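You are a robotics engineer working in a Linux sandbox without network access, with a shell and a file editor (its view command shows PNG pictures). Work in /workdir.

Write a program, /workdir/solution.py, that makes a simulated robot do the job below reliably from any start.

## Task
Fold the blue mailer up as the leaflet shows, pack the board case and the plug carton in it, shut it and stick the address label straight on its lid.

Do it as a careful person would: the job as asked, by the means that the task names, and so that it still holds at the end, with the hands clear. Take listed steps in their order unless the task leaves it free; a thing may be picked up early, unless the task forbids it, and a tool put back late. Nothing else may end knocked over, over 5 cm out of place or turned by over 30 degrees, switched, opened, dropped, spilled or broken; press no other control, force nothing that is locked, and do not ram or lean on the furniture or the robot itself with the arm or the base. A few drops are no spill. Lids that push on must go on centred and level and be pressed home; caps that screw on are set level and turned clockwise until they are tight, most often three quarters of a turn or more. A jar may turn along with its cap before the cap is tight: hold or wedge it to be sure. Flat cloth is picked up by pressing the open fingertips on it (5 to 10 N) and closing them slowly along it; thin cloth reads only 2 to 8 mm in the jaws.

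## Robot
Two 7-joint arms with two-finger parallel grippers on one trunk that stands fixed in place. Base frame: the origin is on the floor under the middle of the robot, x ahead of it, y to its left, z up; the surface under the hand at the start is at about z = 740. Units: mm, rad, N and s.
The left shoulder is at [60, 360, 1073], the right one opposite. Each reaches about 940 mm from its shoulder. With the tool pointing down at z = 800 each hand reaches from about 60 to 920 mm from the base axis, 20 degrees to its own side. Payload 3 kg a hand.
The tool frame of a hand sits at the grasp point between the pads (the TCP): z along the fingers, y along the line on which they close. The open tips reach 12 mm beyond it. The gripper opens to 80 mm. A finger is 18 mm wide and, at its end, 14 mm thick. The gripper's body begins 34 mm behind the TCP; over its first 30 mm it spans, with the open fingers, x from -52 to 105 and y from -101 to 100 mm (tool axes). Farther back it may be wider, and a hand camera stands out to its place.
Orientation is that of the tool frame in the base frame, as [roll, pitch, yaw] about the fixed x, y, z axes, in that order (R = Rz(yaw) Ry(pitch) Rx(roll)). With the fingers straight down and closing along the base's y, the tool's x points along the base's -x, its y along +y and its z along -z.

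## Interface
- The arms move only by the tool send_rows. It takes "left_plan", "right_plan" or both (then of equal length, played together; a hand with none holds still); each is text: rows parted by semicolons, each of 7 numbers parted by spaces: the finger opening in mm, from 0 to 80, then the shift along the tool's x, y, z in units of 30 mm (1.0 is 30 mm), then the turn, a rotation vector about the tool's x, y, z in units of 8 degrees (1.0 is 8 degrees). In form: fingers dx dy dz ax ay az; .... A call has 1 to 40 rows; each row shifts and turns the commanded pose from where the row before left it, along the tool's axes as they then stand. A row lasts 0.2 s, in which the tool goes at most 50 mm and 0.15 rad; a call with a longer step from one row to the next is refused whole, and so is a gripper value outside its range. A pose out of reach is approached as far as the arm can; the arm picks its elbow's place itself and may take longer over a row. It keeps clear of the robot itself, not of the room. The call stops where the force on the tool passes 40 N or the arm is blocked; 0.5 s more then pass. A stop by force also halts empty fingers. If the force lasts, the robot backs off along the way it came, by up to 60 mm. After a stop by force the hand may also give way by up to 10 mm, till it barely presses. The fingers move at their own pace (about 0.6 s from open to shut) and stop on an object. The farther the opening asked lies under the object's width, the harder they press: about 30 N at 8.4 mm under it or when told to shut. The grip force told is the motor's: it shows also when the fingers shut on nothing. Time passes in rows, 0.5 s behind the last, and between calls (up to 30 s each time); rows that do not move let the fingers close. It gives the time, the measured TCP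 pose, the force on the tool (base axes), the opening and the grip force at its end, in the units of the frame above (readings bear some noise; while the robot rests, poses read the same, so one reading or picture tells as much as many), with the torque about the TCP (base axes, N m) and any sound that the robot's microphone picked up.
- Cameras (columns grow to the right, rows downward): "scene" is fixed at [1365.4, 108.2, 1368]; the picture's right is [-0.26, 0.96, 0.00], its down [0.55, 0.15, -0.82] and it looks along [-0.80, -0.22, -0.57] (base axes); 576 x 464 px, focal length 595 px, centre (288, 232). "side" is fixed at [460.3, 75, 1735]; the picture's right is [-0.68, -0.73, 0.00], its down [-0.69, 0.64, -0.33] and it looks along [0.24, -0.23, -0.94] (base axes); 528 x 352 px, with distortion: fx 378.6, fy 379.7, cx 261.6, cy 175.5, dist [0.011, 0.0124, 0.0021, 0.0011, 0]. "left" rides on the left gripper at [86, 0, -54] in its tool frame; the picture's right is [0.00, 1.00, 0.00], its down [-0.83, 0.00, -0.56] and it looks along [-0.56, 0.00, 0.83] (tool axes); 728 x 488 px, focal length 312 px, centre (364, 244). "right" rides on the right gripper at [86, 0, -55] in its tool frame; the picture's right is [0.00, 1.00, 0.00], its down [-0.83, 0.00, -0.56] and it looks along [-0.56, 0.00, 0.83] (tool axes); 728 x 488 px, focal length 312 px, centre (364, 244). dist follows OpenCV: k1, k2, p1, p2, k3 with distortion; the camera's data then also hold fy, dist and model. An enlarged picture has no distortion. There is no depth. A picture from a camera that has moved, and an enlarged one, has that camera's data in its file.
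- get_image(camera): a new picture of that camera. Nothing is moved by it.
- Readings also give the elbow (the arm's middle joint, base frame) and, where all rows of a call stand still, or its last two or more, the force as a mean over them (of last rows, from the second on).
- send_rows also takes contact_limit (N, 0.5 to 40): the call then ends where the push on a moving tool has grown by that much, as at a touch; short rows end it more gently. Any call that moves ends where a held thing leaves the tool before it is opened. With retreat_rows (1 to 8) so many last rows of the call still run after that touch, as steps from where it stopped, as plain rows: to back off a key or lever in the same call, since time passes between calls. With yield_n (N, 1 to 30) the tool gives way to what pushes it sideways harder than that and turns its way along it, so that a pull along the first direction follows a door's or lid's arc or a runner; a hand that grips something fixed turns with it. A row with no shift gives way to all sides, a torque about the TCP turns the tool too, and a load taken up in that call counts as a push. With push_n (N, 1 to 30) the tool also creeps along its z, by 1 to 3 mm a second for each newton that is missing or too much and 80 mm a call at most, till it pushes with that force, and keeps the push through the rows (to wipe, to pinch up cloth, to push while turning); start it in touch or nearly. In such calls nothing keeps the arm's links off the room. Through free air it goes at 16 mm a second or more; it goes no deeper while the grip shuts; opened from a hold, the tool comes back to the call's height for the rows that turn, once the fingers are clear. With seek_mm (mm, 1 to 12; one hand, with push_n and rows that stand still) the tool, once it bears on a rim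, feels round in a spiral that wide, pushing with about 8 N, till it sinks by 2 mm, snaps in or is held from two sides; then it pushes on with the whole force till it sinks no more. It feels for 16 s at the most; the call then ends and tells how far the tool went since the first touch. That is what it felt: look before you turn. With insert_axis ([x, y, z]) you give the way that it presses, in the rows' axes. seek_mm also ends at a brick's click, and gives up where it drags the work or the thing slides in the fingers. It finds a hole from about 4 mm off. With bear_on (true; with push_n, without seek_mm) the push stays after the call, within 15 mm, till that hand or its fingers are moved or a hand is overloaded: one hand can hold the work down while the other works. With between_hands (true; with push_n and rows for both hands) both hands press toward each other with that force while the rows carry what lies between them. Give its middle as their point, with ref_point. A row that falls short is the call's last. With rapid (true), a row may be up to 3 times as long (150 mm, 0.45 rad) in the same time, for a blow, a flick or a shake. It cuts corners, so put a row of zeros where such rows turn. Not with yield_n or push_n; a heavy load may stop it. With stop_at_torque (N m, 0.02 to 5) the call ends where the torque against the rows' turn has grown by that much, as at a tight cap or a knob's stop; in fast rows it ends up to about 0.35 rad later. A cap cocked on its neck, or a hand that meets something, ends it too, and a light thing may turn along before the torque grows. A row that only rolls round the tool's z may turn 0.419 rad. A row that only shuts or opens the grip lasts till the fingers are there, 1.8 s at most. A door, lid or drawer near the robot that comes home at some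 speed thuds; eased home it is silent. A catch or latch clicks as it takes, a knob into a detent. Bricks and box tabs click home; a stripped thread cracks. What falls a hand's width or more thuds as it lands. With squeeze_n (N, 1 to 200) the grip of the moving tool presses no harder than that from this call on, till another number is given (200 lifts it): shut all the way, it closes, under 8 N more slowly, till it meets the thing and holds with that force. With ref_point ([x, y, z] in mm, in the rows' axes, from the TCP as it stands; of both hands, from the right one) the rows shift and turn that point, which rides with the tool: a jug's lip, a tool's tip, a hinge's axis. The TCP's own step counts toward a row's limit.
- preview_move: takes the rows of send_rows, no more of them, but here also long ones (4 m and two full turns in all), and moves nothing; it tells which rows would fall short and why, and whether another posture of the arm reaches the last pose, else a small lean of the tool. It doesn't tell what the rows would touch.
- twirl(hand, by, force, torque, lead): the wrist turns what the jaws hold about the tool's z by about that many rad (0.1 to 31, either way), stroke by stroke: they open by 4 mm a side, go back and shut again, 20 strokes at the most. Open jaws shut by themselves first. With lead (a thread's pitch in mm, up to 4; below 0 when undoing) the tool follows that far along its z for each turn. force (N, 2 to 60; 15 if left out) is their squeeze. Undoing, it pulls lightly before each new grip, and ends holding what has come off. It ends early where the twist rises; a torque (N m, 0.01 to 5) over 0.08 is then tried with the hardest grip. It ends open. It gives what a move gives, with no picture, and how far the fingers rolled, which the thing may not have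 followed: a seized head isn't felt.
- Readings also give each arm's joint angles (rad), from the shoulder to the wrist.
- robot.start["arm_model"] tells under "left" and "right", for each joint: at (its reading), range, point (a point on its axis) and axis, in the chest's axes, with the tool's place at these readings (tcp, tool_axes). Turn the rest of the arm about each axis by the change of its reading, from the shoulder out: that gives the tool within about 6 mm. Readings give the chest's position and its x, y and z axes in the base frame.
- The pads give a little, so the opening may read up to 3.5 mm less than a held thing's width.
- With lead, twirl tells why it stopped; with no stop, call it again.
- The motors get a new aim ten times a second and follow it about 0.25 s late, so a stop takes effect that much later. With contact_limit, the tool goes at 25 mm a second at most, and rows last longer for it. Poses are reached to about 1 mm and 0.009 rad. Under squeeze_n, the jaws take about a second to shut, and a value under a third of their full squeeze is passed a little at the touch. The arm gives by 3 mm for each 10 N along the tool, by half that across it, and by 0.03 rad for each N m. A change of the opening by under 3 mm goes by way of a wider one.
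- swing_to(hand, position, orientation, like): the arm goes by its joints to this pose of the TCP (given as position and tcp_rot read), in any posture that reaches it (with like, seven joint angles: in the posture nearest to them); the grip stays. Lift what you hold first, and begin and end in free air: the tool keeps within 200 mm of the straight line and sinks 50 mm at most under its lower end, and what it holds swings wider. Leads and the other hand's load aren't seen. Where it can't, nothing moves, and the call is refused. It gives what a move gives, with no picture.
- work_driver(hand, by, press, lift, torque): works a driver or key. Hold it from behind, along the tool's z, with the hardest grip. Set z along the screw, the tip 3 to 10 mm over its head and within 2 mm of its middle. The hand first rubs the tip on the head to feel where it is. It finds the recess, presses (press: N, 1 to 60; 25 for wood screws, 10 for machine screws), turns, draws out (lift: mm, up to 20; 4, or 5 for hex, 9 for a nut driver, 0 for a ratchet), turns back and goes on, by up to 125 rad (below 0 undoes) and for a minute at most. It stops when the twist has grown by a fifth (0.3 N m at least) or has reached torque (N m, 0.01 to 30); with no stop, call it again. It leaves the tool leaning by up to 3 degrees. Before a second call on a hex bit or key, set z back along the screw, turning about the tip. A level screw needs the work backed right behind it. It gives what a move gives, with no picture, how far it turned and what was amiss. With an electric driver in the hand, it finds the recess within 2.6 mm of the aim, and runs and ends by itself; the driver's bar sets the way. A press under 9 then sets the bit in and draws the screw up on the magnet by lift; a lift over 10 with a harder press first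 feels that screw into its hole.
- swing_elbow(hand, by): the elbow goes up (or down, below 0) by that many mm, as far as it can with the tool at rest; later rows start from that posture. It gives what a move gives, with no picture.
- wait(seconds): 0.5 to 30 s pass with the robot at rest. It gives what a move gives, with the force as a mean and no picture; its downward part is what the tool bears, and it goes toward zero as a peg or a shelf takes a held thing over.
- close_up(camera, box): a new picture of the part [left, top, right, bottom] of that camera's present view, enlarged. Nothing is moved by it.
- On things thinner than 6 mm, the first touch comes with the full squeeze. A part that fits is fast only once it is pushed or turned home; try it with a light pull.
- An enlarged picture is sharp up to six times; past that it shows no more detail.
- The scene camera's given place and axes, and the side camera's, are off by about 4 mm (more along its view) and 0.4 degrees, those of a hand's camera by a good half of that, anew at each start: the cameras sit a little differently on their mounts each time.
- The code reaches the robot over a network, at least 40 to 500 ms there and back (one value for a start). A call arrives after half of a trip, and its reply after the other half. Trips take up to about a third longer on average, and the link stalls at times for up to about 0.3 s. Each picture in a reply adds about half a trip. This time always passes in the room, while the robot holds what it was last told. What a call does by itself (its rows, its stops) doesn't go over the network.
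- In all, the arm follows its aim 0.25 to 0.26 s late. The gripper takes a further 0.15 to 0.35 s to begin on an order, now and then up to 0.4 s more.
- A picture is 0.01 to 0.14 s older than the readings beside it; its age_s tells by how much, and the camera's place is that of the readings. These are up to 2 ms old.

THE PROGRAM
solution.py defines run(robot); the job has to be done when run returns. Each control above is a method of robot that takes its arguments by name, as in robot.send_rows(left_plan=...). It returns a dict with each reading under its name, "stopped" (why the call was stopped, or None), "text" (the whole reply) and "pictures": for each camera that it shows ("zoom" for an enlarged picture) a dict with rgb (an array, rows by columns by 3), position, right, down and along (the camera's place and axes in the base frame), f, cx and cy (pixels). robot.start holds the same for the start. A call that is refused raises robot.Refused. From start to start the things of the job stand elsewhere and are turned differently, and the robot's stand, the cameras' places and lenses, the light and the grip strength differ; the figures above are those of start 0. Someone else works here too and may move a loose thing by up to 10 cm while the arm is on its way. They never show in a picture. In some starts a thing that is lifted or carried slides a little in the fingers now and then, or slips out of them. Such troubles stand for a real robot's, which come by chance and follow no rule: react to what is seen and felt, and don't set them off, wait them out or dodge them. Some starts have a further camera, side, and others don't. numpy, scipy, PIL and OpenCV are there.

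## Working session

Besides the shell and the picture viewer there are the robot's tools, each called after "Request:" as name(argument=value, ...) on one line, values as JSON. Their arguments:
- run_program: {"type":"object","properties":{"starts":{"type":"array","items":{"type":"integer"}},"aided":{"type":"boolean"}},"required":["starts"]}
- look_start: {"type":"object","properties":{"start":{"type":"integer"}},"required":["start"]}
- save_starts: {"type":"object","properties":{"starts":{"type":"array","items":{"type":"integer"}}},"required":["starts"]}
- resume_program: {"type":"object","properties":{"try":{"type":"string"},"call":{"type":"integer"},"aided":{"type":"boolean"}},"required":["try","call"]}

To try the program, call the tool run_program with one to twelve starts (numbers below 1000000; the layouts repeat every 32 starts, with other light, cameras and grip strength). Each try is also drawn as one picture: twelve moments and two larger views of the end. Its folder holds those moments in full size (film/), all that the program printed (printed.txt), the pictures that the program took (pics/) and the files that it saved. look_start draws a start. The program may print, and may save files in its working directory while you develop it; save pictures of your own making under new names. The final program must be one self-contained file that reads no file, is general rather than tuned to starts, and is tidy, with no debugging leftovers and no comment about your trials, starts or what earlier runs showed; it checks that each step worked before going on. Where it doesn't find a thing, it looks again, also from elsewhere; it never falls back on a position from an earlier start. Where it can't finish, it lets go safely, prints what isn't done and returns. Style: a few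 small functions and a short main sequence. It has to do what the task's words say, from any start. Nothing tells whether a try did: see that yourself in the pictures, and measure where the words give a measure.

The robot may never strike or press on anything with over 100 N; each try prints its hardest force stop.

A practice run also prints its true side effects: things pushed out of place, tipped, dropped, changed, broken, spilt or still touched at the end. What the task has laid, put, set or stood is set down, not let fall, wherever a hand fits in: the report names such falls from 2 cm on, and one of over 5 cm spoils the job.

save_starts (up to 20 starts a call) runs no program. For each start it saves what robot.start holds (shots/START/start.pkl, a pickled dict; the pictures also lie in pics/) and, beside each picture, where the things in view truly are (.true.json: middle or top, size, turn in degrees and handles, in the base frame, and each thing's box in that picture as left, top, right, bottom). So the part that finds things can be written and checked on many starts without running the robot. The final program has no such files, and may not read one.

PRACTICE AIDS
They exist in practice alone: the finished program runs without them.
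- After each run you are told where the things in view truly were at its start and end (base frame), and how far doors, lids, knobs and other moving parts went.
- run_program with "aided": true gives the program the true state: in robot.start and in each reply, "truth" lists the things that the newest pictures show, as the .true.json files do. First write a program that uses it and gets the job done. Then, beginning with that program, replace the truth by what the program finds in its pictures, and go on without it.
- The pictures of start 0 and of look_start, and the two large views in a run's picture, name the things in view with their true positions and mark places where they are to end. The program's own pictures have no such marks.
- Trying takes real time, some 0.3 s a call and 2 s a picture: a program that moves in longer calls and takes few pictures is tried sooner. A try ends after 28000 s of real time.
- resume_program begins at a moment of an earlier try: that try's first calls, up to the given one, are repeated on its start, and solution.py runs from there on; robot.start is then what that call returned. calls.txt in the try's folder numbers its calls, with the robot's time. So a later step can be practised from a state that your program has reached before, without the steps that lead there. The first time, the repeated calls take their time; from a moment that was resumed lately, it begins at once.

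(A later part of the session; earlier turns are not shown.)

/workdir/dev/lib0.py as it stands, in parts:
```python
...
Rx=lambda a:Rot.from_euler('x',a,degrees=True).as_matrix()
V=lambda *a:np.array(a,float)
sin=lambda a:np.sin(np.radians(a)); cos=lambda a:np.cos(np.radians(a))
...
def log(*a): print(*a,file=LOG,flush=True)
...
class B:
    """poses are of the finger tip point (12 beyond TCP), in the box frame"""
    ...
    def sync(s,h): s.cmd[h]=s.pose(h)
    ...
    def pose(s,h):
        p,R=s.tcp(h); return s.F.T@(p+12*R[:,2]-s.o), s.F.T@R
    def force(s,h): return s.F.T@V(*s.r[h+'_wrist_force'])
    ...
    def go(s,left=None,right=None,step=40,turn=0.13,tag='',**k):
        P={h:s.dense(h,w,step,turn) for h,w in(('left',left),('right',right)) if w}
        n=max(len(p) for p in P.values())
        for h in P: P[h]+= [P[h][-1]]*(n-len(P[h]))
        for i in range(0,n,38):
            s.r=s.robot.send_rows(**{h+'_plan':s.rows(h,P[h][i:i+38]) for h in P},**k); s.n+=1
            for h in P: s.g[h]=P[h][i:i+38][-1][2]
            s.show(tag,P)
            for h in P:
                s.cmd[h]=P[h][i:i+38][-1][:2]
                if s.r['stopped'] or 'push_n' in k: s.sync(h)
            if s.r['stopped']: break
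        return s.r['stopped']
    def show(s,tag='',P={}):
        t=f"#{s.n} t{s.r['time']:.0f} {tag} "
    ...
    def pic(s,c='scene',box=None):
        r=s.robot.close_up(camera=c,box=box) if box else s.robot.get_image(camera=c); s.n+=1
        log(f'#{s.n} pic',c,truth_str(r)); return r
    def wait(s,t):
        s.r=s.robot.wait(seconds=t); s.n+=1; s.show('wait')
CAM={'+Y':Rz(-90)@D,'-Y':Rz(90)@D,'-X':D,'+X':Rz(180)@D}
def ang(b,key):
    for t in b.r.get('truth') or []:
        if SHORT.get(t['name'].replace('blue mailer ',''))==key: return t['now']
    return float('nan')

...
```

View /workdir/dev/b.png

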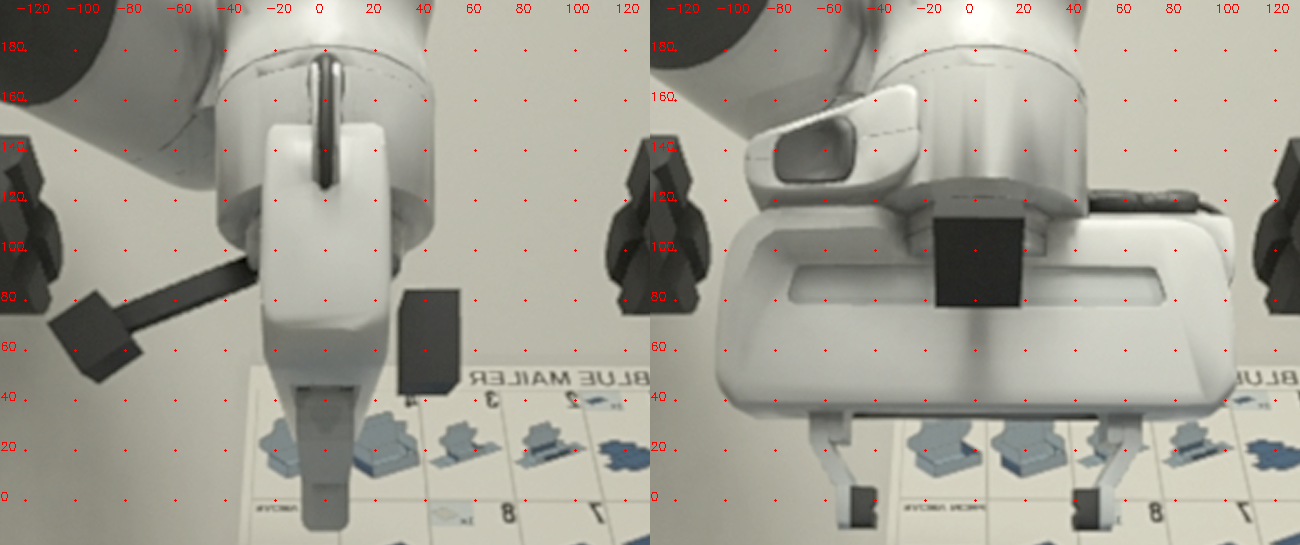

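```bash
cd /workdir
cat >> dev/lib0.py <<'E'
def settle(b,h,target=None,tol=0.7):
    """corrects free-air error; returns offset cmd-measured"""
    target=b.cmd[h][0].copy() if target is None else V(*target)
    for i in range(3):
        e=target-b.pose(h)[0]
        if np.linalg.norm(e)<tol: break
        b.go(**{h:[(b.cmd[h][0]+e,)]},tag='settle')
    return b.cmd[h][0]-b.pose(h)[0]
def touch(b,h,depth=12,limit=2):
    b.go(**{h:[(b.cmd[h][0]-V(0,0,depth),)]},step=2,contact_limit=limit,tag='touch')
    return b.pose(h)[0]
def press(b,h,f,n=3):
    f=V(*f)
    for i in range(n):
        e=b.force(h)-f
        if np.linalg.norm(e)<2: break
        b.go(**{h:[(b.cmd[h][0]+e*V(.35,.35,.27),),(None,),(None,),(None,)]},tag='press')
E
cat > dev/e1.py <<'E'
def run(robot):
    b=B(robot)
    RL=Rx(2)@D; RR=Rx(12)@CAM['-Y']
    b.go(left=[((0,160,150),RL,0),((45,134,12),RL,0)],right=[((0,-30,150),RR,60),((0,-20,14),RR,60)])
    touch(b,'right',14); press(b,'right',(0,-2,18),4)
    for pre in (4,6):
        b.go(left=[((45,132,6),)],step=20); 
        z=touch(b,'left')[2]
        b.go(left=[((45,128.5-pre,z),)],step=3,tag='edge')
        b.go(left=[((45,56.3+14-pre+58.2*cos(a),z+58*sin(a)),) for a in range(3,16,4)],tag='lift')
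        b.go(left=[((45,56.3+14-pre+58.2*cos(a),z+58*sin(a)),) for a in range(20,49,6)],tag='lift')
        if ang(b,'F')>20: break
    b.go(left=[(b.cmd['left'][0]+V(0,30,-10),)],step=5)
    b.wait(2)
    R=Rx(-45)@CAM['+Y']
    def at(a,r=45,off=6): return (20,56.3+r*cos(a)+off*sin(a),1.5+r*sin(a)-off*cos(a))
    if ang(b,'F')>15:
        b.go(left=[((20,145,40),CAM['+Y']),((20,135,25),R),((20,125,9),R),((20,106,9),R)],step=10,tag='under')
        for top in (60,90,110,130):
            a0=int(ang(b,'F'))
            b.go(left=[(at(a),R) for a in np.linspace(a0,top,8)]+[(None,)]*3,tag=f'to{top}')
            b.go(left=[(at(a),R) for a in np.linspace(top,top-45,5)],tag=f'back')
            b.wait(3)
        b.wait(20)
    b.pic('scene')
E
cat dev/lib0.py dev/e1.py > solution.py
```

```text
(no output)
```

Request:
run_program(starts=[0], aided=true)

```text
start 0: the program ran to its end; ended at 25 s after 14 calls; force stops 0; side effects: ship box is still touched; picture: runs/011_start0/film.png
truly, at the start (base frame, mm): blue mailer middle [619.0, -42.0, 741.0], turned -171.0 degrees; board case middle [910.0, -261.0, 748.0], turned 99.0 degrees; blue mailer inside top [619.0, -46.0, 743.0], turned -171.0 degrees; plug carton middle [837.0, -142.0, 748.0], turned -177.0 degrees; address label middle [420.0, -212.0, 815.0], turned -172.0 degrees; label feeder middle [425.0, -253.0, 777.0], turned -172.0 degrees; blue mailer right lid wing middle [542.0, -227.0, 741.0], turned to 0.0 degrees (shut 90.0, open 0.0); blue mailer right back ear middle [518.0, -143.0, 741.0], turned to 0.0 degrees (shut 90.0, open 0.0); blue mailer lid middle [644.0, -211.0, 741.0], turned to -0.0 degrees (shut 90.0, open 0.0); blue mailer tuck flap middle [656.0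, -291.0, 741.0], turned to -0.0 degrees (shut 90.0, open 0.0); leaflet middle [695.0, -433.0, 873.0], turned 180.0 degrees; blue mailer right wall top middle [465.0, -66.0, 741.0], turned to 0.0 degrees (shut 90.0, open 0.0); blue mailer right inner wall middle [433.0, -71.0, 741.0], turned to 0.0 degrees (shut 90.0, open 0.0); blue mailer back wall middle [632.0, -128.0, 741.0], turned to -0.0 degrees (shut 90.0, open 0.0); blue mailer right outer wall middle [497.0, -61.0, 741.0], turned to -0.0 degrees (shut 90.0, open 0.0); blue mailer front wall middle [606.0, 42.0, 741.0], turned to 0.0 degrees (shut 90.0, open 0.0)
truly, at the end (base frame, mm): blue mailer middle [620.0, -49.0, 741.0], turned -172.0 degrees; board case middle [910.0, -261.0, 748.0], turned 99.0 degrees; blue mailer inside top [620.0, -53.0, 743.0], turned -172.0 degrees; plug carton middle [837.0, -142.0, 748.0], turned -177.0 degrees; address label middle [420.0, -212.0, 815.0], turned -172.0 degrees; blue mailer back wall middle [632.0, -134.0, 741.0], turned to -0.0 degrees (shut 90.0, open 0.0); blue mailer front wall middle [608.0, 36.0, 745.0], turned to 6.9 degrees (shut 90.0, open 0.0); blue mailer left front ear middle [722.0, 51.0, 745.0], turned to -0.0 degrees (shut 90.0, open 0.0); blue mailer left outer wall middle [742.0, -32.0, 742.0], turned to 0.6 degrees (shut 90.0, open 0.0); blue mailer right outer wall middle [498.0, -65.0, 742.0], turned to 0.5 degrees (shut 90.0, open 0.0); blue mailer left back ear middle [745.0, -117.0, 742.0], turned to 0.0 degrees (shut 90.0, open 0.0); blue mailer right back ear middle [518.0, -148.0, 742.0], turned to 0.0 degrees (shut 90.0, open 0.0); blue mailer right front ear middle [495.0, 19.0, 745.0], turned to -0.0 degrees (shut 90.0, open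 0.0); blue mailer lid middle [643.0, -218.0, 742.0], turned to 0.1 degrees (shut 90.0, open 0.0); blue mailer left wall top middle [774.0, -28.0, 742.0], turned to -0.0 degrees (shut 90.0, open 0.0); blue mailer right wall top middle [465.0, -70.0, 742.0], turned to -0.0 degrees (shut 90.0, open 0.0)
truly, parts that move: blue mailer right lid wing turns from 90 (shut) to 0 (open) degrees: 0 at the start, 0 to 0 on the way, 0 at the end; blue mailer right back ear turns from 90 (shut) to 0 (open) degrees: 0 at the start, 0 to 0 on the way, 0 at the end; blue mailer lid turns from 90 (shut) to 0 (open) degrees: -0 at the start, -0 to 0.1 on the way, 0.1 at the end; blue mailer tuck flap turns from 90 (shut) to 0 (open) degrees: -0 at the start, -0 to -0 on the way, -0 at the end; blue mailer right wall top turns from 90 (shut) to 0 (open) degrees: 0 at the start, 0 to 0 on the way, -0 at the end; blue mailer right inner wall turns from 90 (shut) to 0 (open) degrees: 0 at the start, 0 to 0 on the way, 0 at the end; blue mailer back wall turns from 90 (shut) to 0 (open) degrees: -0 at the start, -0 to 4.3 on the way, -0 at the end; blue mailer right outer wall turns from 90 (shut) to 0 (open) degrees: -0 at the start, -0 to 0.7 on the way, 0.5 at the end
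```

```bash
cd /workdir; ./lg 200
```

```text
#1 t4  L[ 44.7 134.9  13.6] e1.8/0 g0 fl[0.4 0.4 0.5] R[  1.3 -19.   15.2] e2.0/0 g60 fr[-0.5  0.4  1.6]  M[619, -42, 741]/9/0  
#2 t6 touch fl[ 0.5  0.5 -0.8] R[ -0.2 -19.6   5. ] e5.0/0 g60 fr[ 0.5 -0.2  0.3]  M[619, -42, 741]/9/0 stopped in row 6 (right hand): touch
#3 t8 press fl[-0.2 -0.1 -0.2] R[  0.2 -19.4   4.7] e4.6/0 g60 fr[-3.5 -1.2  8.3]  M[619, -42, 741]/9/0  
#4 t9 press fl[-0.4 -0.4 -0.5] R[  0.3 -19.4   4.6] e7.3/0 g60 fr[-3.  -4.  13.8]  M[619, -42, 741]/9/0  
#5 t11 press fl[0.4 0.  0.5] R[  0.3 -19.4   4.5] e8.5/0 g60 fr[-1.2 -0.3 15.1]  M[619, -42, 741]/9/0  
#6 t12 press fl[-0.3 -0.1  1.4] R[  0.3 -19.4   4.5] e9.4/0 g60 fr[ 0.6 -2.3 18.7]  M[619, -42, 741]/9/0  
#7 t14  L[ 44.8 132.2   7.5] e1.5/0 g0 fl[ 0.1  0.7 -0.2] fr[-0.2 -2.8 19.1]  M[619, -42, 741]/9/0  
#8 t15 touch L[ 45.1 133.2   0.9] e7.0/0 g0 fl[-0.6  0.1  0.8] fr[ 0.5 -0.8  1.4]  M[619, -42, 741]/9/0 stopped in row 6 (left hand): touch
#9 t17 edge L[ 45.4 126.1   0.7] e1.6/0 g0 fl[-0.3  3.9  3.1] fr[ 0.2 -0.8  1.2]  M[619, -45, 741]/8/0  
#10 t18 lift L[ 45.3 123.1  14.6] e1.4/0 g0 fl[ 1.   3.3 -0.4] fr[ 0.1 -1.6  2.7]  B=3 F=4 M[619, -47, 744]/8/3  
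#11 t20 lift L[ 46.3 112.6  39.1] e5.0/1 g0 fl[ 3.7  9.3 -0.1] fr[-2.4 -5.2  6.5]  B=4 F=26 M[620, -49, 746]/8/4 Ol=1 Or=1  
#12 t22  L[ 44.7 138.8  28.7] e2.6/0 g0 fl[ 0.2  0.6 -0.9] fr[-2.   0.8  1.6]  F=7 M[620, -49, 741]/8/0 Ol=1  
#13 t25 wait fl[ 0.4 -0.5  0. ] fr[-1.5  0.1  1.7]  F=7 M[620, -49, 741]/8/0 Ol=1  
#14 pic scene F=7 M[620, -49, 741]/8/0 Ol=1
```

```bash
cd /workdir
python3 - <<'E'
s=open('dev/lib0.py').read()
s=s.replace("""            if s.r['stopped']: break
""","""            if s.r['stopped']:
                s.sync('left'); s.sync('right'); break
""")
open('dev/lib0.py','w').write(s)
E
cat > dev/e1.py <<'E'
def run(robot):
    b=B(robot)
    RL=Rx(2)@D; RR=Rx(12)@CAM['-Y']
    b.go(left=[((0,160,150),RL,0),((45,133,10),RL,0)],right=[((0,-30,150),RR,60),((0,-20,14),RR,60)])
    z=touch(b,'left',14)[2]
    touch(b,'right',14); press(b,'right',(0,-2,18),4)
    pre=4
    b.go(left=[((45,128.5-pre,z),)],step=3,tag='edge')
    b.go(left=[((45,56.3+14-pre+58.2*cos(a),z+58*sin(a)),) for a in range(3,16,4)],tag='lift')
    b.go(left=[((45,56.3+14-pre+58.2*cos(a),z+58*sin(a)),) for a in range(20,51,6)],tag='lift')
    b.go(left=[(b.cmd['left'][0]+V(0,30,-10),)],step=5)
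    b.wait(2)
    R=Rx(-45)@CAM['+Y']
    def at(a,r=45,off=6): return (20,56.3+r*cos(a)+off*sin(a),1.5+r*sin(a)-off*cos(a))
    if ang(b,'F')>15:
        b.go(left=[((20,145,40),CAM['+Y']),((20,135,25),R),((20,125,9),R),((20,106,9),R)],step=10,tag='under')
        for top in (60,90,110,130):
            a0=int(ang(b,'F'))
            b.go(left=[(at(a),R) for a in np.linspace(a0,top,8)]+[(None,)]*3,tag=f'to{top}')
            b.go(left=[(at(a),R) for a in np.linspace(top,top-45,5)],tag=f'back')
            b.wait(3)
        b.wait(20)
    b.pic('scene')
E
cat dev/lib0.py dev/e1.py > solution.py
```

```text
(no output)
```

Request:
run_program(starts=[0], aided=true)

```text
start 0: the program ran to its end; ended at 85 s after 27 calls; force stops 0; side effects: ship box is still touched; ship box front is still touched; picture: runs/012_start0/film.png
truly, at the start (base frame, mm): blue mailer middle [619.0, -42.0, 741.0], turned -171.0 degrees; board case middle [910.0, -261.0, 748.0], turned 99.0 degrees; blue mailer inside top [619.0, -46.0, 743.0], turned -171.0 degrees; plug carton middle [837.0, -142.0, 748.0], turned -177.0 degrees; address label middle [420.0, -212.0, 815.0], turned -172.0 degrees; label feeder middle [425.0, -253.0, 777.0], turned -172.0 degrees; blue mailer right lid wing middle [542.0, -227.0, 741.0], turned to 0.0 degrees (shut 90.0, open 0.0); blue mailer right back ear middle [518.0, -143.0, 741.0], turned to 0.0 degrees (shut 90.0, open 0.0); blue mailer lid middle [644.0, -211.0, 741.0], turned to -0.0 degrees (shut 90.0, open 0.0); blue mailer tuck flap middle [656.0, -291.0, 741.0], turned to -0.0 degrees (shut 90.0, open 0.0); leaflet middle [695.0, -433.0, 873.0], turned 180.0 degrees; blue mailer right wall top middle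 [465.0, -66.0, 741.0], turned to 0.0 degrees (shut 90.0, open 0.0); blue mailer right inner wall middle [433.0, -71.0, 741.0], turned to 0.0 degrees (shut 90.0, open 0.0); blue mailer back wall middle [632.0, -128.0, 741.0], turned to -0.0 degrees (shut 90.0, open 0.0); blue mailer right outer wall middle [497.0, -61.0, 741.0], turned to -0.0 degrees (shut 90.0, open 0.0); blue mailer front wall middle [606.0, 42.0, 741.0], turned to 0.0 degrees (shut 90.0, open 0.0)
truly, at the end (base frame, mm): blue mailer middle [619.0, -43.0, 741.0], turned -172.0 degrees; board case middle [910.0, -261.0, 748.0], turned 99.0 degrees; blue mailer inside top [620.0, -47.0, 743.0], turned -172.0 degrees; plug carton middle [837.0, -142.0, 748.0], turned -177.0 degrees; address label middle [420.0, -212.0, 815.0], turned -172.0 degrees; blue mailer front wall middle [611.0, 14.0, 771.0], turned to 87.6 degrees (shut 90.0, open 0.0); blue mailer back wall middle [632.0, -128.0, 742.0], turned to 0.1 degrees (shut 90.0, open 0.0); blue mailer left front ear middle [725.0, 31.0, 770.0], turned to -0.0 degrees (shut 90.0, open 0.0); blue mailer left outer wall middle [741.0, -25.0, 742.0], turned to 0.0 degrees (shut 90.0, open 0.0); blue mailer right outer wall middle [498.0, -61.0, 742.0], turned to 0.1 degrees (shut 90.0, open 0.0); blue mailer left back ear middle [745.0, -110.0, 742.0], turned to 0.0 degrees (shut 90.0, open 0.0); blue mailer right back ear middle [518.0, -143.0, 742.0], turned to 0.0 degrees (shut 90.0, open 0.0); blue mailer right front ear middle [497.0, -2.0, 770.0], turned to 0.0 degrees (shut 90.0, open 0.0); blue mailer lid middle [644.0, -212.0, 742.0], turned to -0.1 degrees (shut 90.0, open 0.0); blue mailer left wall top middle [774.0, -20.0, 742.0],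 turned to -0.0 degrees (shut 90.0, open 0.0); blue mailer right wall top middle [465.0, -65.0, 742.0], turned to -0.0 degrees (shut 90.0, open 0.0)
truly, parts that move: blue mailer right lid wing turns from 90 (shut) to 0 (open) degrees: 0 at the start, 0 to 0 on the way, 0 at the end; blue mailer right back ear turns from 90 (shut) to 0 (open) degrees: 0 at the start, 0 to 0 on the way, 0 at the end; blue mailer lid turns from 90 (shut) to 0 (open) degrees: -0 at the start, -0.1 to -0 on the way, -0.1 at the end; blue mailer tuck flap turns from 90 (shut) to 0 (open) degrees: -0 at the start, -0 to -0 on the way, -0 at the end; blue mailer right wall top turns from 90 (shut) to 0 (open) degrees: 0 at the start, 0 to 0 on the way, -0 at the end; blue mailer right inner wall turns from 90 (shut) to 0 (open) degrees: 0 at the start, 0 to 0 on the way, 0 at the end; blue mailer back wall turns from 90 (shut) to 0 (open) degrees: -0 at the start, -0 to 0.9 on the way, 0.1 at the end; blue mailer right outer wall turns from 90 (shut) to 0 (open) degrees: -0 at the start, -0 to 0.1 on the way, 0.1 at the end
```

```bash
cd /workdir; ./lg 200
```

```text
#1 t4  L[ 44.4 133.2  11.8] e1.9/0 g0 fl[0.5 0.4 0.4] R[  1.7 -18.7  15.5] e2.6/0 g60 fr[-0.3  0.5  1.6]  M[619, -42, 741]/9/0  
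#2 t6 touch L[ 45.1 133.    0.6] e4.6/0 g0 fl[-0.1 -0.1  0.5] fr[-1.   0.1  0.9]  M[619, -42, 741]/9/0 stopped in row 7 (left hand): touch
#3 t8 touch fl[-0.5 -0.1  0.4] R[  0.6 -18.3   5.2] e4.9/0 g60 fr[-0.3 -0.6  0.2]  M[619, -42, 741]/9/0 stopped in row 7 (right hand): touch
#4 t10 press fl[-0.4 -0.2 -0.5] R[  0.7 -18.3   4.8] e4.5/0 g60 fr[-4.4 -0.9 10.7]  M[619, -42, 741]/9/0  
#5 t12 press fl[-0.1  0.1  0.3] R[  0.7 -18.3   4.8] e6.8/0 g60 fr[-2.8 -3.9 14. ]  M[619, -42, 741]/9/0  
#6 t13 press fl[-0.2 -0.3  0. ] R[  0.7 -18.3   4.9] e8.0/0 g60 fr[ 1.1  0.7 14. ]  M[619, -42, 741]/9/0  
#7 t15 press fl[ 0.1 -0.3  0.7] R[  0.7 -18.3   4.7] e8.9/0 g60 fr[-2.5 -0.9 17.3]  M[619, -42, 741]/9/0  
#8 t16 edge L[ 45.1 128.2   1. ] e3.7/0 g0 fl[-1.9  6.6  2.7] fr[-2.5 -1.2 16.6]  M[619, -42, 741]/9/0  
#9 t18 lift L[ 45.1 126.6  13.7] e4.5/0 g0 fl[-1.3  4.8 -2.4] fr[-2.9 -0.5 17.7]  F=12 M[619, -43, 741]/9/0  
#10 t20 lift L[ 45.6 107.3  45.8] e3.7/0 g0 fl[-0.5  9.1  3.4] fr[-1.1 -2.1 17.1]  F=49 M[619, -43, 741]/8/0  
#11 t22  L[ 44.7 133.2  35.7] e0.9/0 g0 fl[-0.2  0.  -0.2] fr[-2.  -1.9 17.2]  F=21 M[619, -43, 741]/8/0  
#12 t25 wait fl[ 0.6 -0.4 -0.7] fr[-1.4 -2.6 17.3]  F=21 M[619, -43, 741]/8/0  
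#13 t30 under L[ 19.2 105.8   9.2] e0.9/0 g0 fl[-0.1  2.3  0.5] fr[-1.2  0.4 16.5]  F=26 M[619, -43, 741]/8/0  
#14 t33 to60 L[20.4 84.3 38. ] e0.7/0 g0 fl[ 0.2  3.6 -2.1] fr[-4.  -3.2 18.9]  B=1 F=63 M[619, -43, 742]/8/1  
#15 t35 back L[ 19.3 101.3   8.1] e1.0/0 g0 fl[-0.7 -0.4  0. ] fr[-3.6 -3.7 19. ]  F=30 M[619, -43, 741]/8/0  
#16 t39 wait fl[-0.4 -0.2 -0.6] fr[-2.2 -2.8 18.2]  F=30 M[619, -43, 741]/8/0  
#17 t42 to90 L[19.9 62.8 47.4] e1.0/0 g0 fl[ 1.2  2.7 -3. ] fr[-2.7 -2.4 19.6]  F=91 M[619, -43, 741]/8/0  
#18 t43 back L[19.3 91.3 30.1] e1.6/0 g0 fl[-0.4  0.3 -0.1] fr[-2.6 -3.1 19. ]  F=52 M[619, -43, 741]/8/0  
#19 t47 wait fl[0.8 0.5 0.2] fr[-3.5 -2.3 18. ]  F=52 M[619, -43, 741]/8/0  
#20 t50 to110 L[18.5 46.5 47. ] e1.9/0 g0 fl[-0.2  4.  -0.8] fr[-2.7 -2.3 19.1]  F=109 M[619, -43, 741]/8/0  
#21 t52 back L[19.1 80.6 41.2] e1.7/0 g0 fl[ 0.4  1.2 -0.3] fr[-2.3 -2.9 18.6]  F=70 M[619, -43, 741]/8/0  
#22 t55 wait fl[ 1.3  0.6 -1. ] fr[-2.4 -1.5 18.7]  F=70 M[619, -43, 741]/8/0  
#23 t58 to130 L[19.8 32.2 41.6] e1.8/0 g0 fl[ 0.9  3.1 -0.7] fr[-2.1 -3.4 19.2]  F=125 M[619, -43, 741]/8/0  
#24 t60 back L[18.3 66.  45.7] e1.7/0 g0 fl[0.6 1.4 0.6] fr[-1.7 -3.5 18.6]  F=88 M[619, -43, 741]/8/0  
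#25 t64 wait fl[0.4 1.3 0.1] fr[-2.9 -2.1 18.5]  F=88 M[619, -43, 741]/8/0  
#26 t85 wait fl[ 0.1  1.6 -0.5] fr[-2.  -2.4 18.3]  F=88 M[619, -43, 741]/8/0  
#27 pic scene F=88 M[619, -43, 741]/8/0
```

```bash
cd /workdir; cat > dev/e1.py <<'E'
def run(robot):
    b=B(robot)
    def at(a,r=45,off=6): return (20,56.3+r*cos(a)+off*sin(a),1.5+r*sin(a)-off*cos(a))
    R=Rx(-45)@CAM['+Y']
    b.go(left=[(at(a),R) for a in np.linspace(85,45,5)],tag=f'back')
    for top in (140,155,170,180):
        a0=int(ang(b,'F'))
        Rt=lambda a:Rx(-45+min(30,max(0,a-120)))@CAM['+Y']
        b.go(left=[(at(a,40),Rt(a)) for a in np.linspace(a0,top,10)]+[(None,)]*3,tag=f'to{top}')
        b.go(left=[(at(a,40),Rt(a)) for a in np.linspace(top,60,10)],tag=f'back')
        b.wait(2)
    b.wait(20)
    b.pic('scene')
E
cat dev/lib0.py dev/e1.py > solution.py
```

```text
(no output)
```

Request:
resume_program(try="012_start0", call=25, aided=true)

```text
start 0: the program ran to its end; ended at 119 s after 15 calls; force stops 5, the hardest at 59 N; side effects: ship box is still touched; picture: runs/013_start0/film.png
truly, at the start (base frame, mm): blue mailer middle [619.0, -42.0, 741.0], turned -171.0 degrees; board case middle [910.0, -261.0, 748.0], turned 99.0 degrees; blue mailer inside top [619.0, -46.0, 743.0], turned -171.0 degrees; plug carton middle [837.0, -142.0, 748.0], turned -177.0 degrees; address label middle [420.0, -212.0, 815.0], turned -172.0 degrees; label feeder middle [425.0, -253.0, 777.0], turned -172.0 degrees; blue mailer right lid wing middle [542.0, -227.0, 741.0], turned to 0.0 degrees (shut 90.0, open 0.0); blue mailer right back ear middle [518.0, -143.0, 741.0], turned to 0.0 degrees (shut 90.0, open 0.0); blue mailer lid middle [644.0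, -211.0, 741.0], turned to -0.0 degrees (shut 90.0, open 0.0); blue mailer tuck flap middle [656.0, -291.0, 741.0], turned to -0.0 degrees (shut 90.0, open 0.0); leaflet middle [695.0, -433.0, 873.0], turned 180.0 degrees; blue mailer right wall top middle [465.0, -66.0, 741.0], turned to 0.0 degrees (shut 90.0, open 0.0); blue mailer right inner wall middle [433.0, -71.0, 741.0], turned to 0.0 degrees (shut 90.0, open 0.0); blue mailer back wall middle [632.0, -128.0, 741.0], turned to -0.0 degrees (shut 90.0, open 0.0); blue mailer right outer wall middle [497.0, -61.0, 741.0], turned to -0.0 degrees (shut 90.0, open 0.0); blue mailer front wall middle [606.0, 42.0, 741.0], turned to 0.0 degrees (shut 90.0, open 0.0)
truly, at the end (base frame, mm): blue mailer middle [623.0, -64.0, 741.0], turned -172.0 degrees; board case middle [910.0, -261.0, 748.0], turned 99.0 degrees; blue mailer inside top [624.0, -68.0, 743.0], turned -172.0 degrees; plug carton middle [837.0, -142.0, 748.0], turned -177.0 degrees; address label middle [420.0, -212.0, 815.0], turned -172.0 degrees; blue mailer front wall middle [615.0, 0.0, 770.0], turned to 75.0 degrees (shut 90.0, open 0.0); blue mailer back wall middle [635.0, -149.0, 741.0], turned to -0.0 degrees (shut 90.0, open 0.0); blue mailer left front ear middle [729.0, 15.0, 769.0], turned to -0.3 degrees (shut 90.0, open 0.0); blue mailer left outer wall middle [745.0, -48.0, 742.0], turned to 0.0 degrees (shut 90.0, open 0.0); blue mailer left back ear middle [748.0, -133.0, 742.0], turned to 0.2 degrees (shut 90.0, open 0.0); blue mailer right outer wall middle [501.0, -80.0, 742.0], turned to 0.0 degrees (shut 90.0, open 0.0); blue mailer right back ear middle [521.0, -163.0, 742.0], turned to 0.0 degrees (shut 90.0, open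 0.0); blue mailer right front ear middle [501.0, -16.0, 769.0], turned to -0.3 degrees (shut 90.0, open 0.0); blue mailer left wall top middle [778.0, -43.0, 742.0], turned to -0.0 degrees (shut 90.0, open 0.0); blue mailer lid middle [646.0, -233.0, 742.0], turned to 0.1 degrees (shut 90.0, open 0.0); blue mailer right wall top middle [469.0, -84.0, 742.0], turned to 0.0 degrees (shut 90.0, open 0.0)
truly, parts that move: blue mailer right lid wing turns from 90 (shut) to 0 (open) degrees: 0 at the start, 0 to 0 on the way, 0 at the end; blue mailer right back ear turns from 90 (shut) to 0 (open) degrees: 0 at the start, 0 to 0 on the way, 0 at the end; blue mailer lid turns from 90 (shut) to 0 (open) degrees: -0 at the start, -0 to 0.1 on the way, 0.1 at the end; blue mailer tuck flap turns from 90 (shut) to 0 (open) degrees: -0 at the start, -0 to -0 on the way, -0 at the end; blue mailer right wall top turns from 90 (shut) to 0 (open) degrees: 0 at the start, 0 to 0 on the way, 0 at the end; blue mailer right inner wall turns from 90 (shut) to 0 (open) degrees: 0 at the start, 0 to 0 on the way, 0 at the end; blue mailer back wall turns from 90 (shut) to 0 (open) degrees: -0 at the start, -0 to 1.8 on the way, -0 at the end; blue mailer right outer wall turns from 90 (shut) to 0 (open) degrees: -0 at the start, -0 to 0.2 on the way, 0 at the end
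```

```bash
cd /workdir; ./lg 200
```

```text
#1 t65 back L[21.6 92.3 29.8] e1.8/0 g0 fl[-0.8  0.7 -0.1] fr[-0.5 -2.4 17.8]  F=65 M[619, -43, 741]/8/0  
#2 t68 to140 L[22.9 31.5 34.3] e4.3/1 g0 fl[-0.5  7.4  3.3] fr[-1.2 -2.4 17.3]  F=134 M[619, -43, 741]/8/0  
#3 t72 back L[22.  80.7 34.4] e2.5/0 g0 fl[0.4 0.  0.5] fr[-1.2 -2.  19.1]  F=73 M[619, -43, 741]/8/0  
#4 t74 wait fl[ 0.3 -0.  -0.2] fr[-0.2 -1.4 17.4]  F=73 M[619, -43, 741]/8/0  
#5 t78 to155 L[25.8 31.4 39.5] e18.9/6 g14 fl[-1.5 13.6  7.5] fr[-3.6  3.  10. ]  F=129 M[620, -44, 741]/8/0 stopped in row 13 (left hand): the force on the tool passed its limit at 49 N (the readings
#6 t79 back L[25.8 28.3 40.1] e54.0/26 g0 fl[-1.1  3.3  3.4] fr[-1.  -1.4  3.6]  F=127 M[621, -49, 741]/8/0 stopped in row 2 (left hand): the force on the tool passed its limit at 59 N (the readings a
#7 t82 wait fl[-2.4  3.6  3.7] fr[-0.5 -1.2  2.3]  F=127 M[621, -49, 741]/8/0  
#8 t84 to170 L[22.6 29.9 33.1] e22.4/4 g0 fl[0.3 0.6 2.5] fr[ 0.3 -0.5  0.3]  F=123 M[622, -56, 741]/8/0 stopped in row 9 (left hand): the force on the tool passed its limit at 40 N (the readings are 
#9 t86 back L[24.9 29.7 31.5] e52.0/26 g0 fl[-0.   2.4  0.9] fr[-0.5  0.4  2.8]  F=123 M[623, -57, 741]/8/0 stopped in row 2 (left hand): the force on the tool passed its limit at 40 N (the readings a
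#10 t88 wait fl[0.2 3.5 1.5] fr[-0.1  1.4  3.8]  F=122 M[623, -58, 741]/8/0  
#11 t92 to180 L[23.6 20.6 28.2] e21.5/5 g0 fl[2.1 2.7 0.6] fr[-1.4  0.9  5. ]  F=130 M[624, -63, 741]/8/0 stopped in row 13 (left hand): the force on the tool passed its limit at 44 N (the readings ar
#12 t95 back L[20.  81.9 33.6] e0.6/2 g0 fl[-0.4 -0.2 -0.5] fr[ 0.6 -1.2  3.5]  F=75 M[623, -64, 741]/8/0  
#13 t97 wait fl[-0.5 -0.5 -0.9] fr[ 0.1 -1.1  3.1]  F=75 M[623, -64, 741]/8/0  
#14 t118 wait fl[-0.1 -0.3  0.3] fr[ 0.5 -0.9  2.9]  F=75 M[623, -64, 741]/8/0  
#15 pic scene F=75 M[623, -64, 741]/8/0
```

```bash
cd /workdir
cat > dev/e1.py <<'E'
def run(robot):
    b=B(robot)
    def at(a,r=45,off=6): return (0,56.3+r*cos(a)+off*sin(a),1.5+r*sin(a)-off*cos(a))
    R=Rx(-45)@CAM['+Y']
    b.go(left=[(at(a),R) for a in np.linspace(85,45,5)],tag=f'back')
    b.go(right=[((0,-20,20),),((0,-85,20),Rx(25)@CAM['-Y']),((0,-85,8),)],step=10)
    press(b,'right',(0,0,15),5)
    Rt=lambda a:Rx(-45+min(30,max(0,a-110)))@CAM['+Y']
    b.go(left=[(at(a,45),Rt(a)) for a in np.linspace(60,130,10)]+[(None,)]*3,tag=f'to130')
    for a in range(135,181,5):
        if b.go(left=[(at(a,45),Rt(a))]+[(None,)]*3,tag=f'to{a}') or np.linalg.norm(b.force('left'))>22: break
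    b.pic('left')
    b.go(left=[(at(a,45),Rt(a)) for a in np.linspace(a,55,12)],tag=f'back')
    b.wait(2)
E
cat dev/lib0.py dev/e1.py > solution.py
```

```text
(no output)
```

Request:
resume_program(try="012_start0", call=25, aided=true)

```text
start 0: the program ran to its end; ended at 98 s after 19 calls; force stops 0; side effects: ship box back is still touched; picture: runs/014_start0/film.png
truly, at the start (base frame, mm): blue mailer middle [619.0, -42.0, 741.0], turned -171.0 degrees; board case middle [910.0, -261.0, 748.0], turned 99.0 degrees; blue mailer inside top [619.0, -46.0, 743.0], turned -171.0 degrees; plug carton middle [837.0, -142.0, 748.0], turned -177.0 degrees; address label middle [420.0, -212.0, 815.0], turned -172.0 degrees; label feeder middle [425.0, -253.0, 777.0], turned -172.0 degrees; blue mailer right lid wing middle [542.0, -227.0, 741.0], turned to 0.0 degrees (shut 90.0, open 0.0); blue mailer right back ear middle [518.0, -143.0, 741.0], turned to 0.0 degrees (shut 90.0, open 0.0); blue mailer lid middle [644.0, -211.0, 741.0], turned to -0.0 degrees (shut 90.0, open 0.0); blue mailer tuck flap middle [656.0, -291.0, 741.0], turned to -0.0 degrees (shut 90.0, open 0.0); leaflet middle [695.0, -433.0, 873.0], turned 180.0 degrees; blue mailer right wall top middle [465.0, -66.0, 741.0], turned to 0.0 degrees (shut 90.0, open 0.0); blue mailer right inner wall middle [433.0, -71.0, 741.0], turned to 0.0 degrees (shut 90.0, open 0.0); blue mailer back wall middle [632.0, -128.0, 741.0], turned to -0.0 degrees (shut 90.0, open 0.0); blue mailer right outer wall middle [497.0, -61.0, 741.0], turned to -0.0 degrees (shut 90.0, open 0.0); blue mailer front wall middle [606.0, 42.0, 741.0], turned to 0.0 degrees (shut 90.0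, open 0.0)
truly, at the end (base frame, mm): blue mailer middle [620.0, -44.0, 742.0], turned -172.0 degrees; board case middle [910.0, -261.0, 748.0], turned 99.0 degrees; blue mailer inside top [621.0, -48.0, 743.0], turned -172.0 degrees; plug carton middle [837.0, -142.0, 748.0], turned -177.0 degrees; address label middle [420.0, -212.0, 815.0], turned -172.0 degrees; blue mailer back wall middle [632.0, -130.0, 741.0], turned to -0.0 degrees (shut 90.0, open 0.0); blue mailer front wall middle [613.0, 9.0, 771.0], turned to 95.3 degrees (shut 90.0, open 0.0); blue mailer lid middle [644.0, -213.0, 741.0], turned to 0.0 degrees (shut 90.0, open 0.0); blue mailer right front ear middle [503.0, 10.0, 771.0], turned to -39.7 degrees (shut 90.0, open 0.0); blue mailer right back ear middle [518.0, -144.0, 742.0], turned to 0.1 degrees (shut 90.0, open 0.0); blue mailer left front ear middle [719.0, 40.0, 771.0], turned to -39.7 degrees (shut 90.0, open 0.0); blue mailer left back ear middle [746.0, -112.0, 742.0], turned to 0.1 degrees (shut 90.0, open 0.0); blue mailer right lid wing middle [541.0, -228.0, 742.0], turned to 0.1 degrees (shut 90.0, open 0.0); blue mailer left lid wing middle [747.0, -200.0, 742.0], turned to 0.1 degrees (shut 90.0, open 0.0); blue mailer right outer wall middle [499.0, -61.0, 742.0], turned to 0.1 degrees (shut 90.0, open 0.0); blue mailer left outer wall middle [742.0, -27.0, 742.0], turned to 0.1 degrees (shut 90.0, open 0.0)
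truly, parts that move: blue mailer right lid wing turns from 90 (shut) to 0 (open) degrees: 0 at the start, 0 to 0.1 on the way, 0.1 at the end; blue mailer right back ear turns from 90 (shut) to 0 (open) degrees: 0 at the start, 0 to 0.1 on the way, 0.1 at the end; blue mailer lid turns from 90 (shut) to 0 (open) degrees: -0 at the start, -0 to -0 on the way, 0 at the end; blue mailer tuck flap turns from 90 (shut) to 0 (open) degrees: -0 at the start, -0 to -0 on the way, -0 at the end; blue mailer right wall top turns from 90 (shut) to 0 (open) degrees: 0 at the start, 0 to 0 on the way, -0 at the end; blue mailer right inner wall turns from 90 (shut) to 0 (open) degrees: 0 at the start, 0 to 0 on the way, 0 at the end; blue mailer back wall turns from 90 (shut) to 0 (open) degrees: -0 at the start, -0 to 3.9 on the way, -0 at the end; blue mailer right outer wall turns from 90 (shut) to 0 (open) degrees: -0 at the start, -0 to 0.3 on the way, 0.1 at the end
```

```bash
cd /workdir; ./lg 200
```

```text
#1 t65 back L[ 1.1 92.3 29.8] e1.4/0 g0 fl[ 0.2 -0.   0. ] fr[-0.7 -2.9 17.8]  F=65 M[619, -43, 741]/8/0  
#2 t68  fl[ 0.1 -0.2  0.1] R[ -1.5 -84.    6.5] e2.3/0 g59 fr[-8.8 -1.2 20.5]  F=65 M[619, -43, 742]/8/0  
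#3 t69 press fl[-0.1  0.3  0.4] R[ -1.5 -84.1   6.6] e3.5/0 g59 fr[ 4.3  4.1 15.5]  F=65 M[619, -43, 742]/8/0  
#4 t71 press fl[-0.7 -0.2 -0.1] R[ -1.5 -84.1   6.6] e3.0/0 g59 fr[ 1.9  2.5 13.6]  F=65 M[619, -43, 742]/8/0  
#5 t72 press fl[ 0.5 -0.3  0.1] R[ -1.5 -84.1   6.6] e2.9/0 g59 fr[-1.1 -0.  14.1]  F=65 M[619, -43, 742]/8/0  
#6 t76 to130 L[ 1.5 33.2 40.7] e2.2/0 g0 fl[-0.7  2.9  1.7] fr[-0.2  0.1 13.7]  B=4 F=129 M[619, -43, 745]/8/4  
#7 t78 to135 L[ 1.  30.  38.6] e2.0/0 g0 fl[-0.9  2.3  0.7] fr[-1.  -0.7 14.8]  B=3 F=134 M[619, -43, 744]/8/3  
#8 t79 to140 L[ 1.1 27.6 35.9] e2.4/0 g0 fl[0.2 6.  2.2] fr[-0.8 -1.5 14.2]  B=2 F=138 M[619, -43, 744]/8/2 efl=-4 efr=-4  
#9 t81 to145 L[ 1.3 26.1 33. ] e3.6/0 g0 fl[-2.9 10.   3.3] fr[-0.4 -1.2 13.4]  B=2 F=142 M[619, -43, 743]/8/2 efl=-10 efr=-10  
#10 t82 to150 L[ 1.5 24.8 30.2] e4.8/0 g0 fl[-2.2 13.6  3.8] fr[-1.3 -1.2 13.5]  B=1 F=144 M[619, -43, 743]/8/1 efl=-16 efr=-16  
#11 t84 to155 L[ 1.9 23.1 27.4] e5.6/0 g0 fl[-2.8 14.3  7.4] fr[-0.3 -2.2 14.2]  F=147 M[620, -43, 741]/8/0 efl=-22 efr=-22  
#12 t85 to160 L[ 2.1 21.7 25.9] e6.9/0 g0 fl[-2.3 16.4  7.9] fr[-0.9 -2.2 14.1]  F=149 M[620, -44, 741]/8/0 efl=-29 efr=-29  
#13 t87 to165 L[ 2.5 19.8 24.1] e7.9/0 g0 fl[-6.2 16.6 11.5] fr[-0.4 -2.5 13.9]  F=152 M[620, -44, 741]/8/0 efl=-37 efr=-37  
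#14 t88 to170 L[ 2.5 18.2 21.1] e8.2/0 g0 fl[-3.8 15.3 10.8] fr[-0.6 -3.8 13.2]  F=155 M[620, -44, 741]/8/0 efl=-51 efr=-51  
#15 t90 to175 L[ 2.6 16.1 16.7] e7.2/0 g0 fl[-4.1 13.2 11.7] fr[ 0.3 -3.6 13.9]  F=161 M[620, -44, 741]/8/0 efl=-72 efr=-72  
#16 t91 to180 L[ 2.7 15.8 15.8] e9.8/0 g0 fl[-7.7 18.8 18.1] fr[ 0.1 -2.9 12.8]  F=163 M[620, -44, 741]/8/0 efl=-78 efr=-78  
#17 pic left F=163 M[620, -44, 741]/8/0 efl=-78 efr=-78
#18 t95 back L[ 1.2 87.3 36.4] e2.0/0 g0 fl[0.3 0.5 0. ] fr[-0.6 -3.1 14.4]  F=95 M[620, -44, 742]/8/0 efl=-40 efr=-40  
#19 t98 wait fl[0.3 0.3 0.1] fr[-1.  -3.5 14.7]  F=95 M[620, -44, 742]/8/0 efl=-40 efr=-40  
```

```bash
cd /workdir
cat > dev/lay.py <<'E'
import pickle, json, glob, numpy as np, cv2
def load(s):
    T={}
    for f in glob.glob(f'/workdir/shots/{s}/pics/*.true.json'):
        for t in json.load(open(f))['things']: T[t['name']]=t
    return pickle.load(open(f'/workdir/shots/{s}/start.pkl','rb')),T
def proj(c,P):
    d=P-c['position']; z=d@c['along']; x=d@c['right']/z; y=d@c['down']/z
    if 'dist' in c:
        k1,k2,p1,p2,k3=c['dist']; r=x*x+y*y; k=1+k1*r+k2*r*r+k3*r**3
        x,y=x*k+2*p1*x*y+p2*(r+2*x*x),y*k+p1*(r+2*y*y)+2*p2*x*y
    return np.stack([np.where(z>1,c['cx']+c['f']*x,-1e4),c['cy']+c.get('fy',c['f'])*y],-1)
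if __name__=='__main__':
  tiles=[]
  for s in range(32):
    d,T=load(s); m=T['blue mailer']; a=np.radians(m['yaw']+180)
    ex=np.array([np.cos(a),np.sin(a),0]);ey=np.array([-np.sin(a),np.cos(a),0]);o=np.array(m['centre'])
    f=lambda n:np.round([(np.array(T[n]['centre'])-o)@e for e in(ex,ey)]).astype(int).tolist() if n in T else None
    gap=None
    if 'leaflet' in T:
        L=T['leaflet'];b=np.radians(L['yaw']+180);n=np.array([-np.sin(b),np.cos(b),0])
        gap=int((o-275*ey-np.array(L['centre']))@n-96)
    print(s,'gap',gap,'lab',f('address label'),'B',f('board case'),'P',f('plug carton'),end=' | ' if s%2==0 else '\n')
    X,Y=np.meshgrid(np.arange(100,1050,3.),np.arange(750,-560,-3.))
    u=proj(d['pictures']['side'],np.stack([X,Y,740+0*X],-1)).astype('f4')
    im=cv2.remap(d['pictures']['side']['rgb'][...,::-1].copy(),u[...,0],u[...,1],cv2.INTER_LINEAR)
    cv2.putText(im,str(s),(5,20),0,.7,(0,0,255),2)
    if s in(0,1,4,7,9,12,14,18,27,30): tiles.append(im)
  cv2.imwrite('/workdir/dev/a.png',np.vstack([np.hstack(tiles[:5]),np.hstack(tiles[5:])]))
E
python3 dev/lay.py
```

```text
0 gap 23 lab [-223, -137] B [253, -262] P [200, -133] | 1 gap 63 lab [-167, -221] B [294, -211] P [186, -227]
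2 gap 43 lab [-272, -70] B [174, -286] P [282, 10] | 3 gap 64 lab [-157, -246] B [286, -141] P [240, 86]
4 gap 56 lab [-219, -205] B [226, -141] P [137, 153] | 5 gap 54 lab [-293, -105] B [137, -304] P [194, -138]
6 gap 56 lab [-203, -251] B [222, -124] P [174, 136] | 7 gap 40 lab [-207, -187] B [239, -144] P [251, 106]
8 gap 66 lab [-263, -166] B [183, -232] P [209, -118] | 9 gap 25 lab [-246, -191] B [222, -93] P [225, 120]
10 gap 49 lab [-218, -234] B [211, -185] P [277, -83] | 11 gap 52 lab [-245, -144] B [147, -263] P [196, -117]
12 gap 98 lab [-214, -252] B [258, -273] P [220, -139] | 13 gap 87 lab [-203, -274] B [254, -203] P [188, 101]
14 gap None lab [-202, -198] B [213, -204] P [275, -82] | 15 gap 90 lab [-288, -61] B [132, -249] P [198, -158]
16 gap 15 lab [-216, -85] B [255, -166] P [270, 80] | 17 gap 14 lab [-230, -137] B [263, -120] P [194, 131]
18 gap 23 lab [-230, -94] B [270, -118] P [285, 57] | 19 gap 86 lab [-189, -255] B [273, -119] P [215, 103]
20 gap 18 lab [-200, -169] B [233, -78] P [156, 153] | 21 gap None lab [-238, -210] B [222, -280] P [240, -122]
22 gap 91 lab [-302, -133] B [180, -241] P [212, -128] | 23 gap 86 lab [-256, -177] B [167, -257] P [242, -129]
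24 gap 26 lab [-214, -92] B [209, -228] P [232, -98] | 25 gap 65 lab [-267, -73] B [153, -271] P [266, -32]
26 gap 12 lab [-206, -109] B [262, -172] P [296, 66] | 27 gap None lab [-242, -108] B [142, -295] P [290, -18]
28 gap 33 lab [-212, -137] B [203, -143] P [201, 110] | 29 gap 71 lab [-191, -221] B [242, -109] P [180, 104]
30 gap 363 lab [182, -122] B [93, 270] P [-89, 250] | 31 gap 73 lab [-258, -72] B [133, -275] P [231, -167]
```

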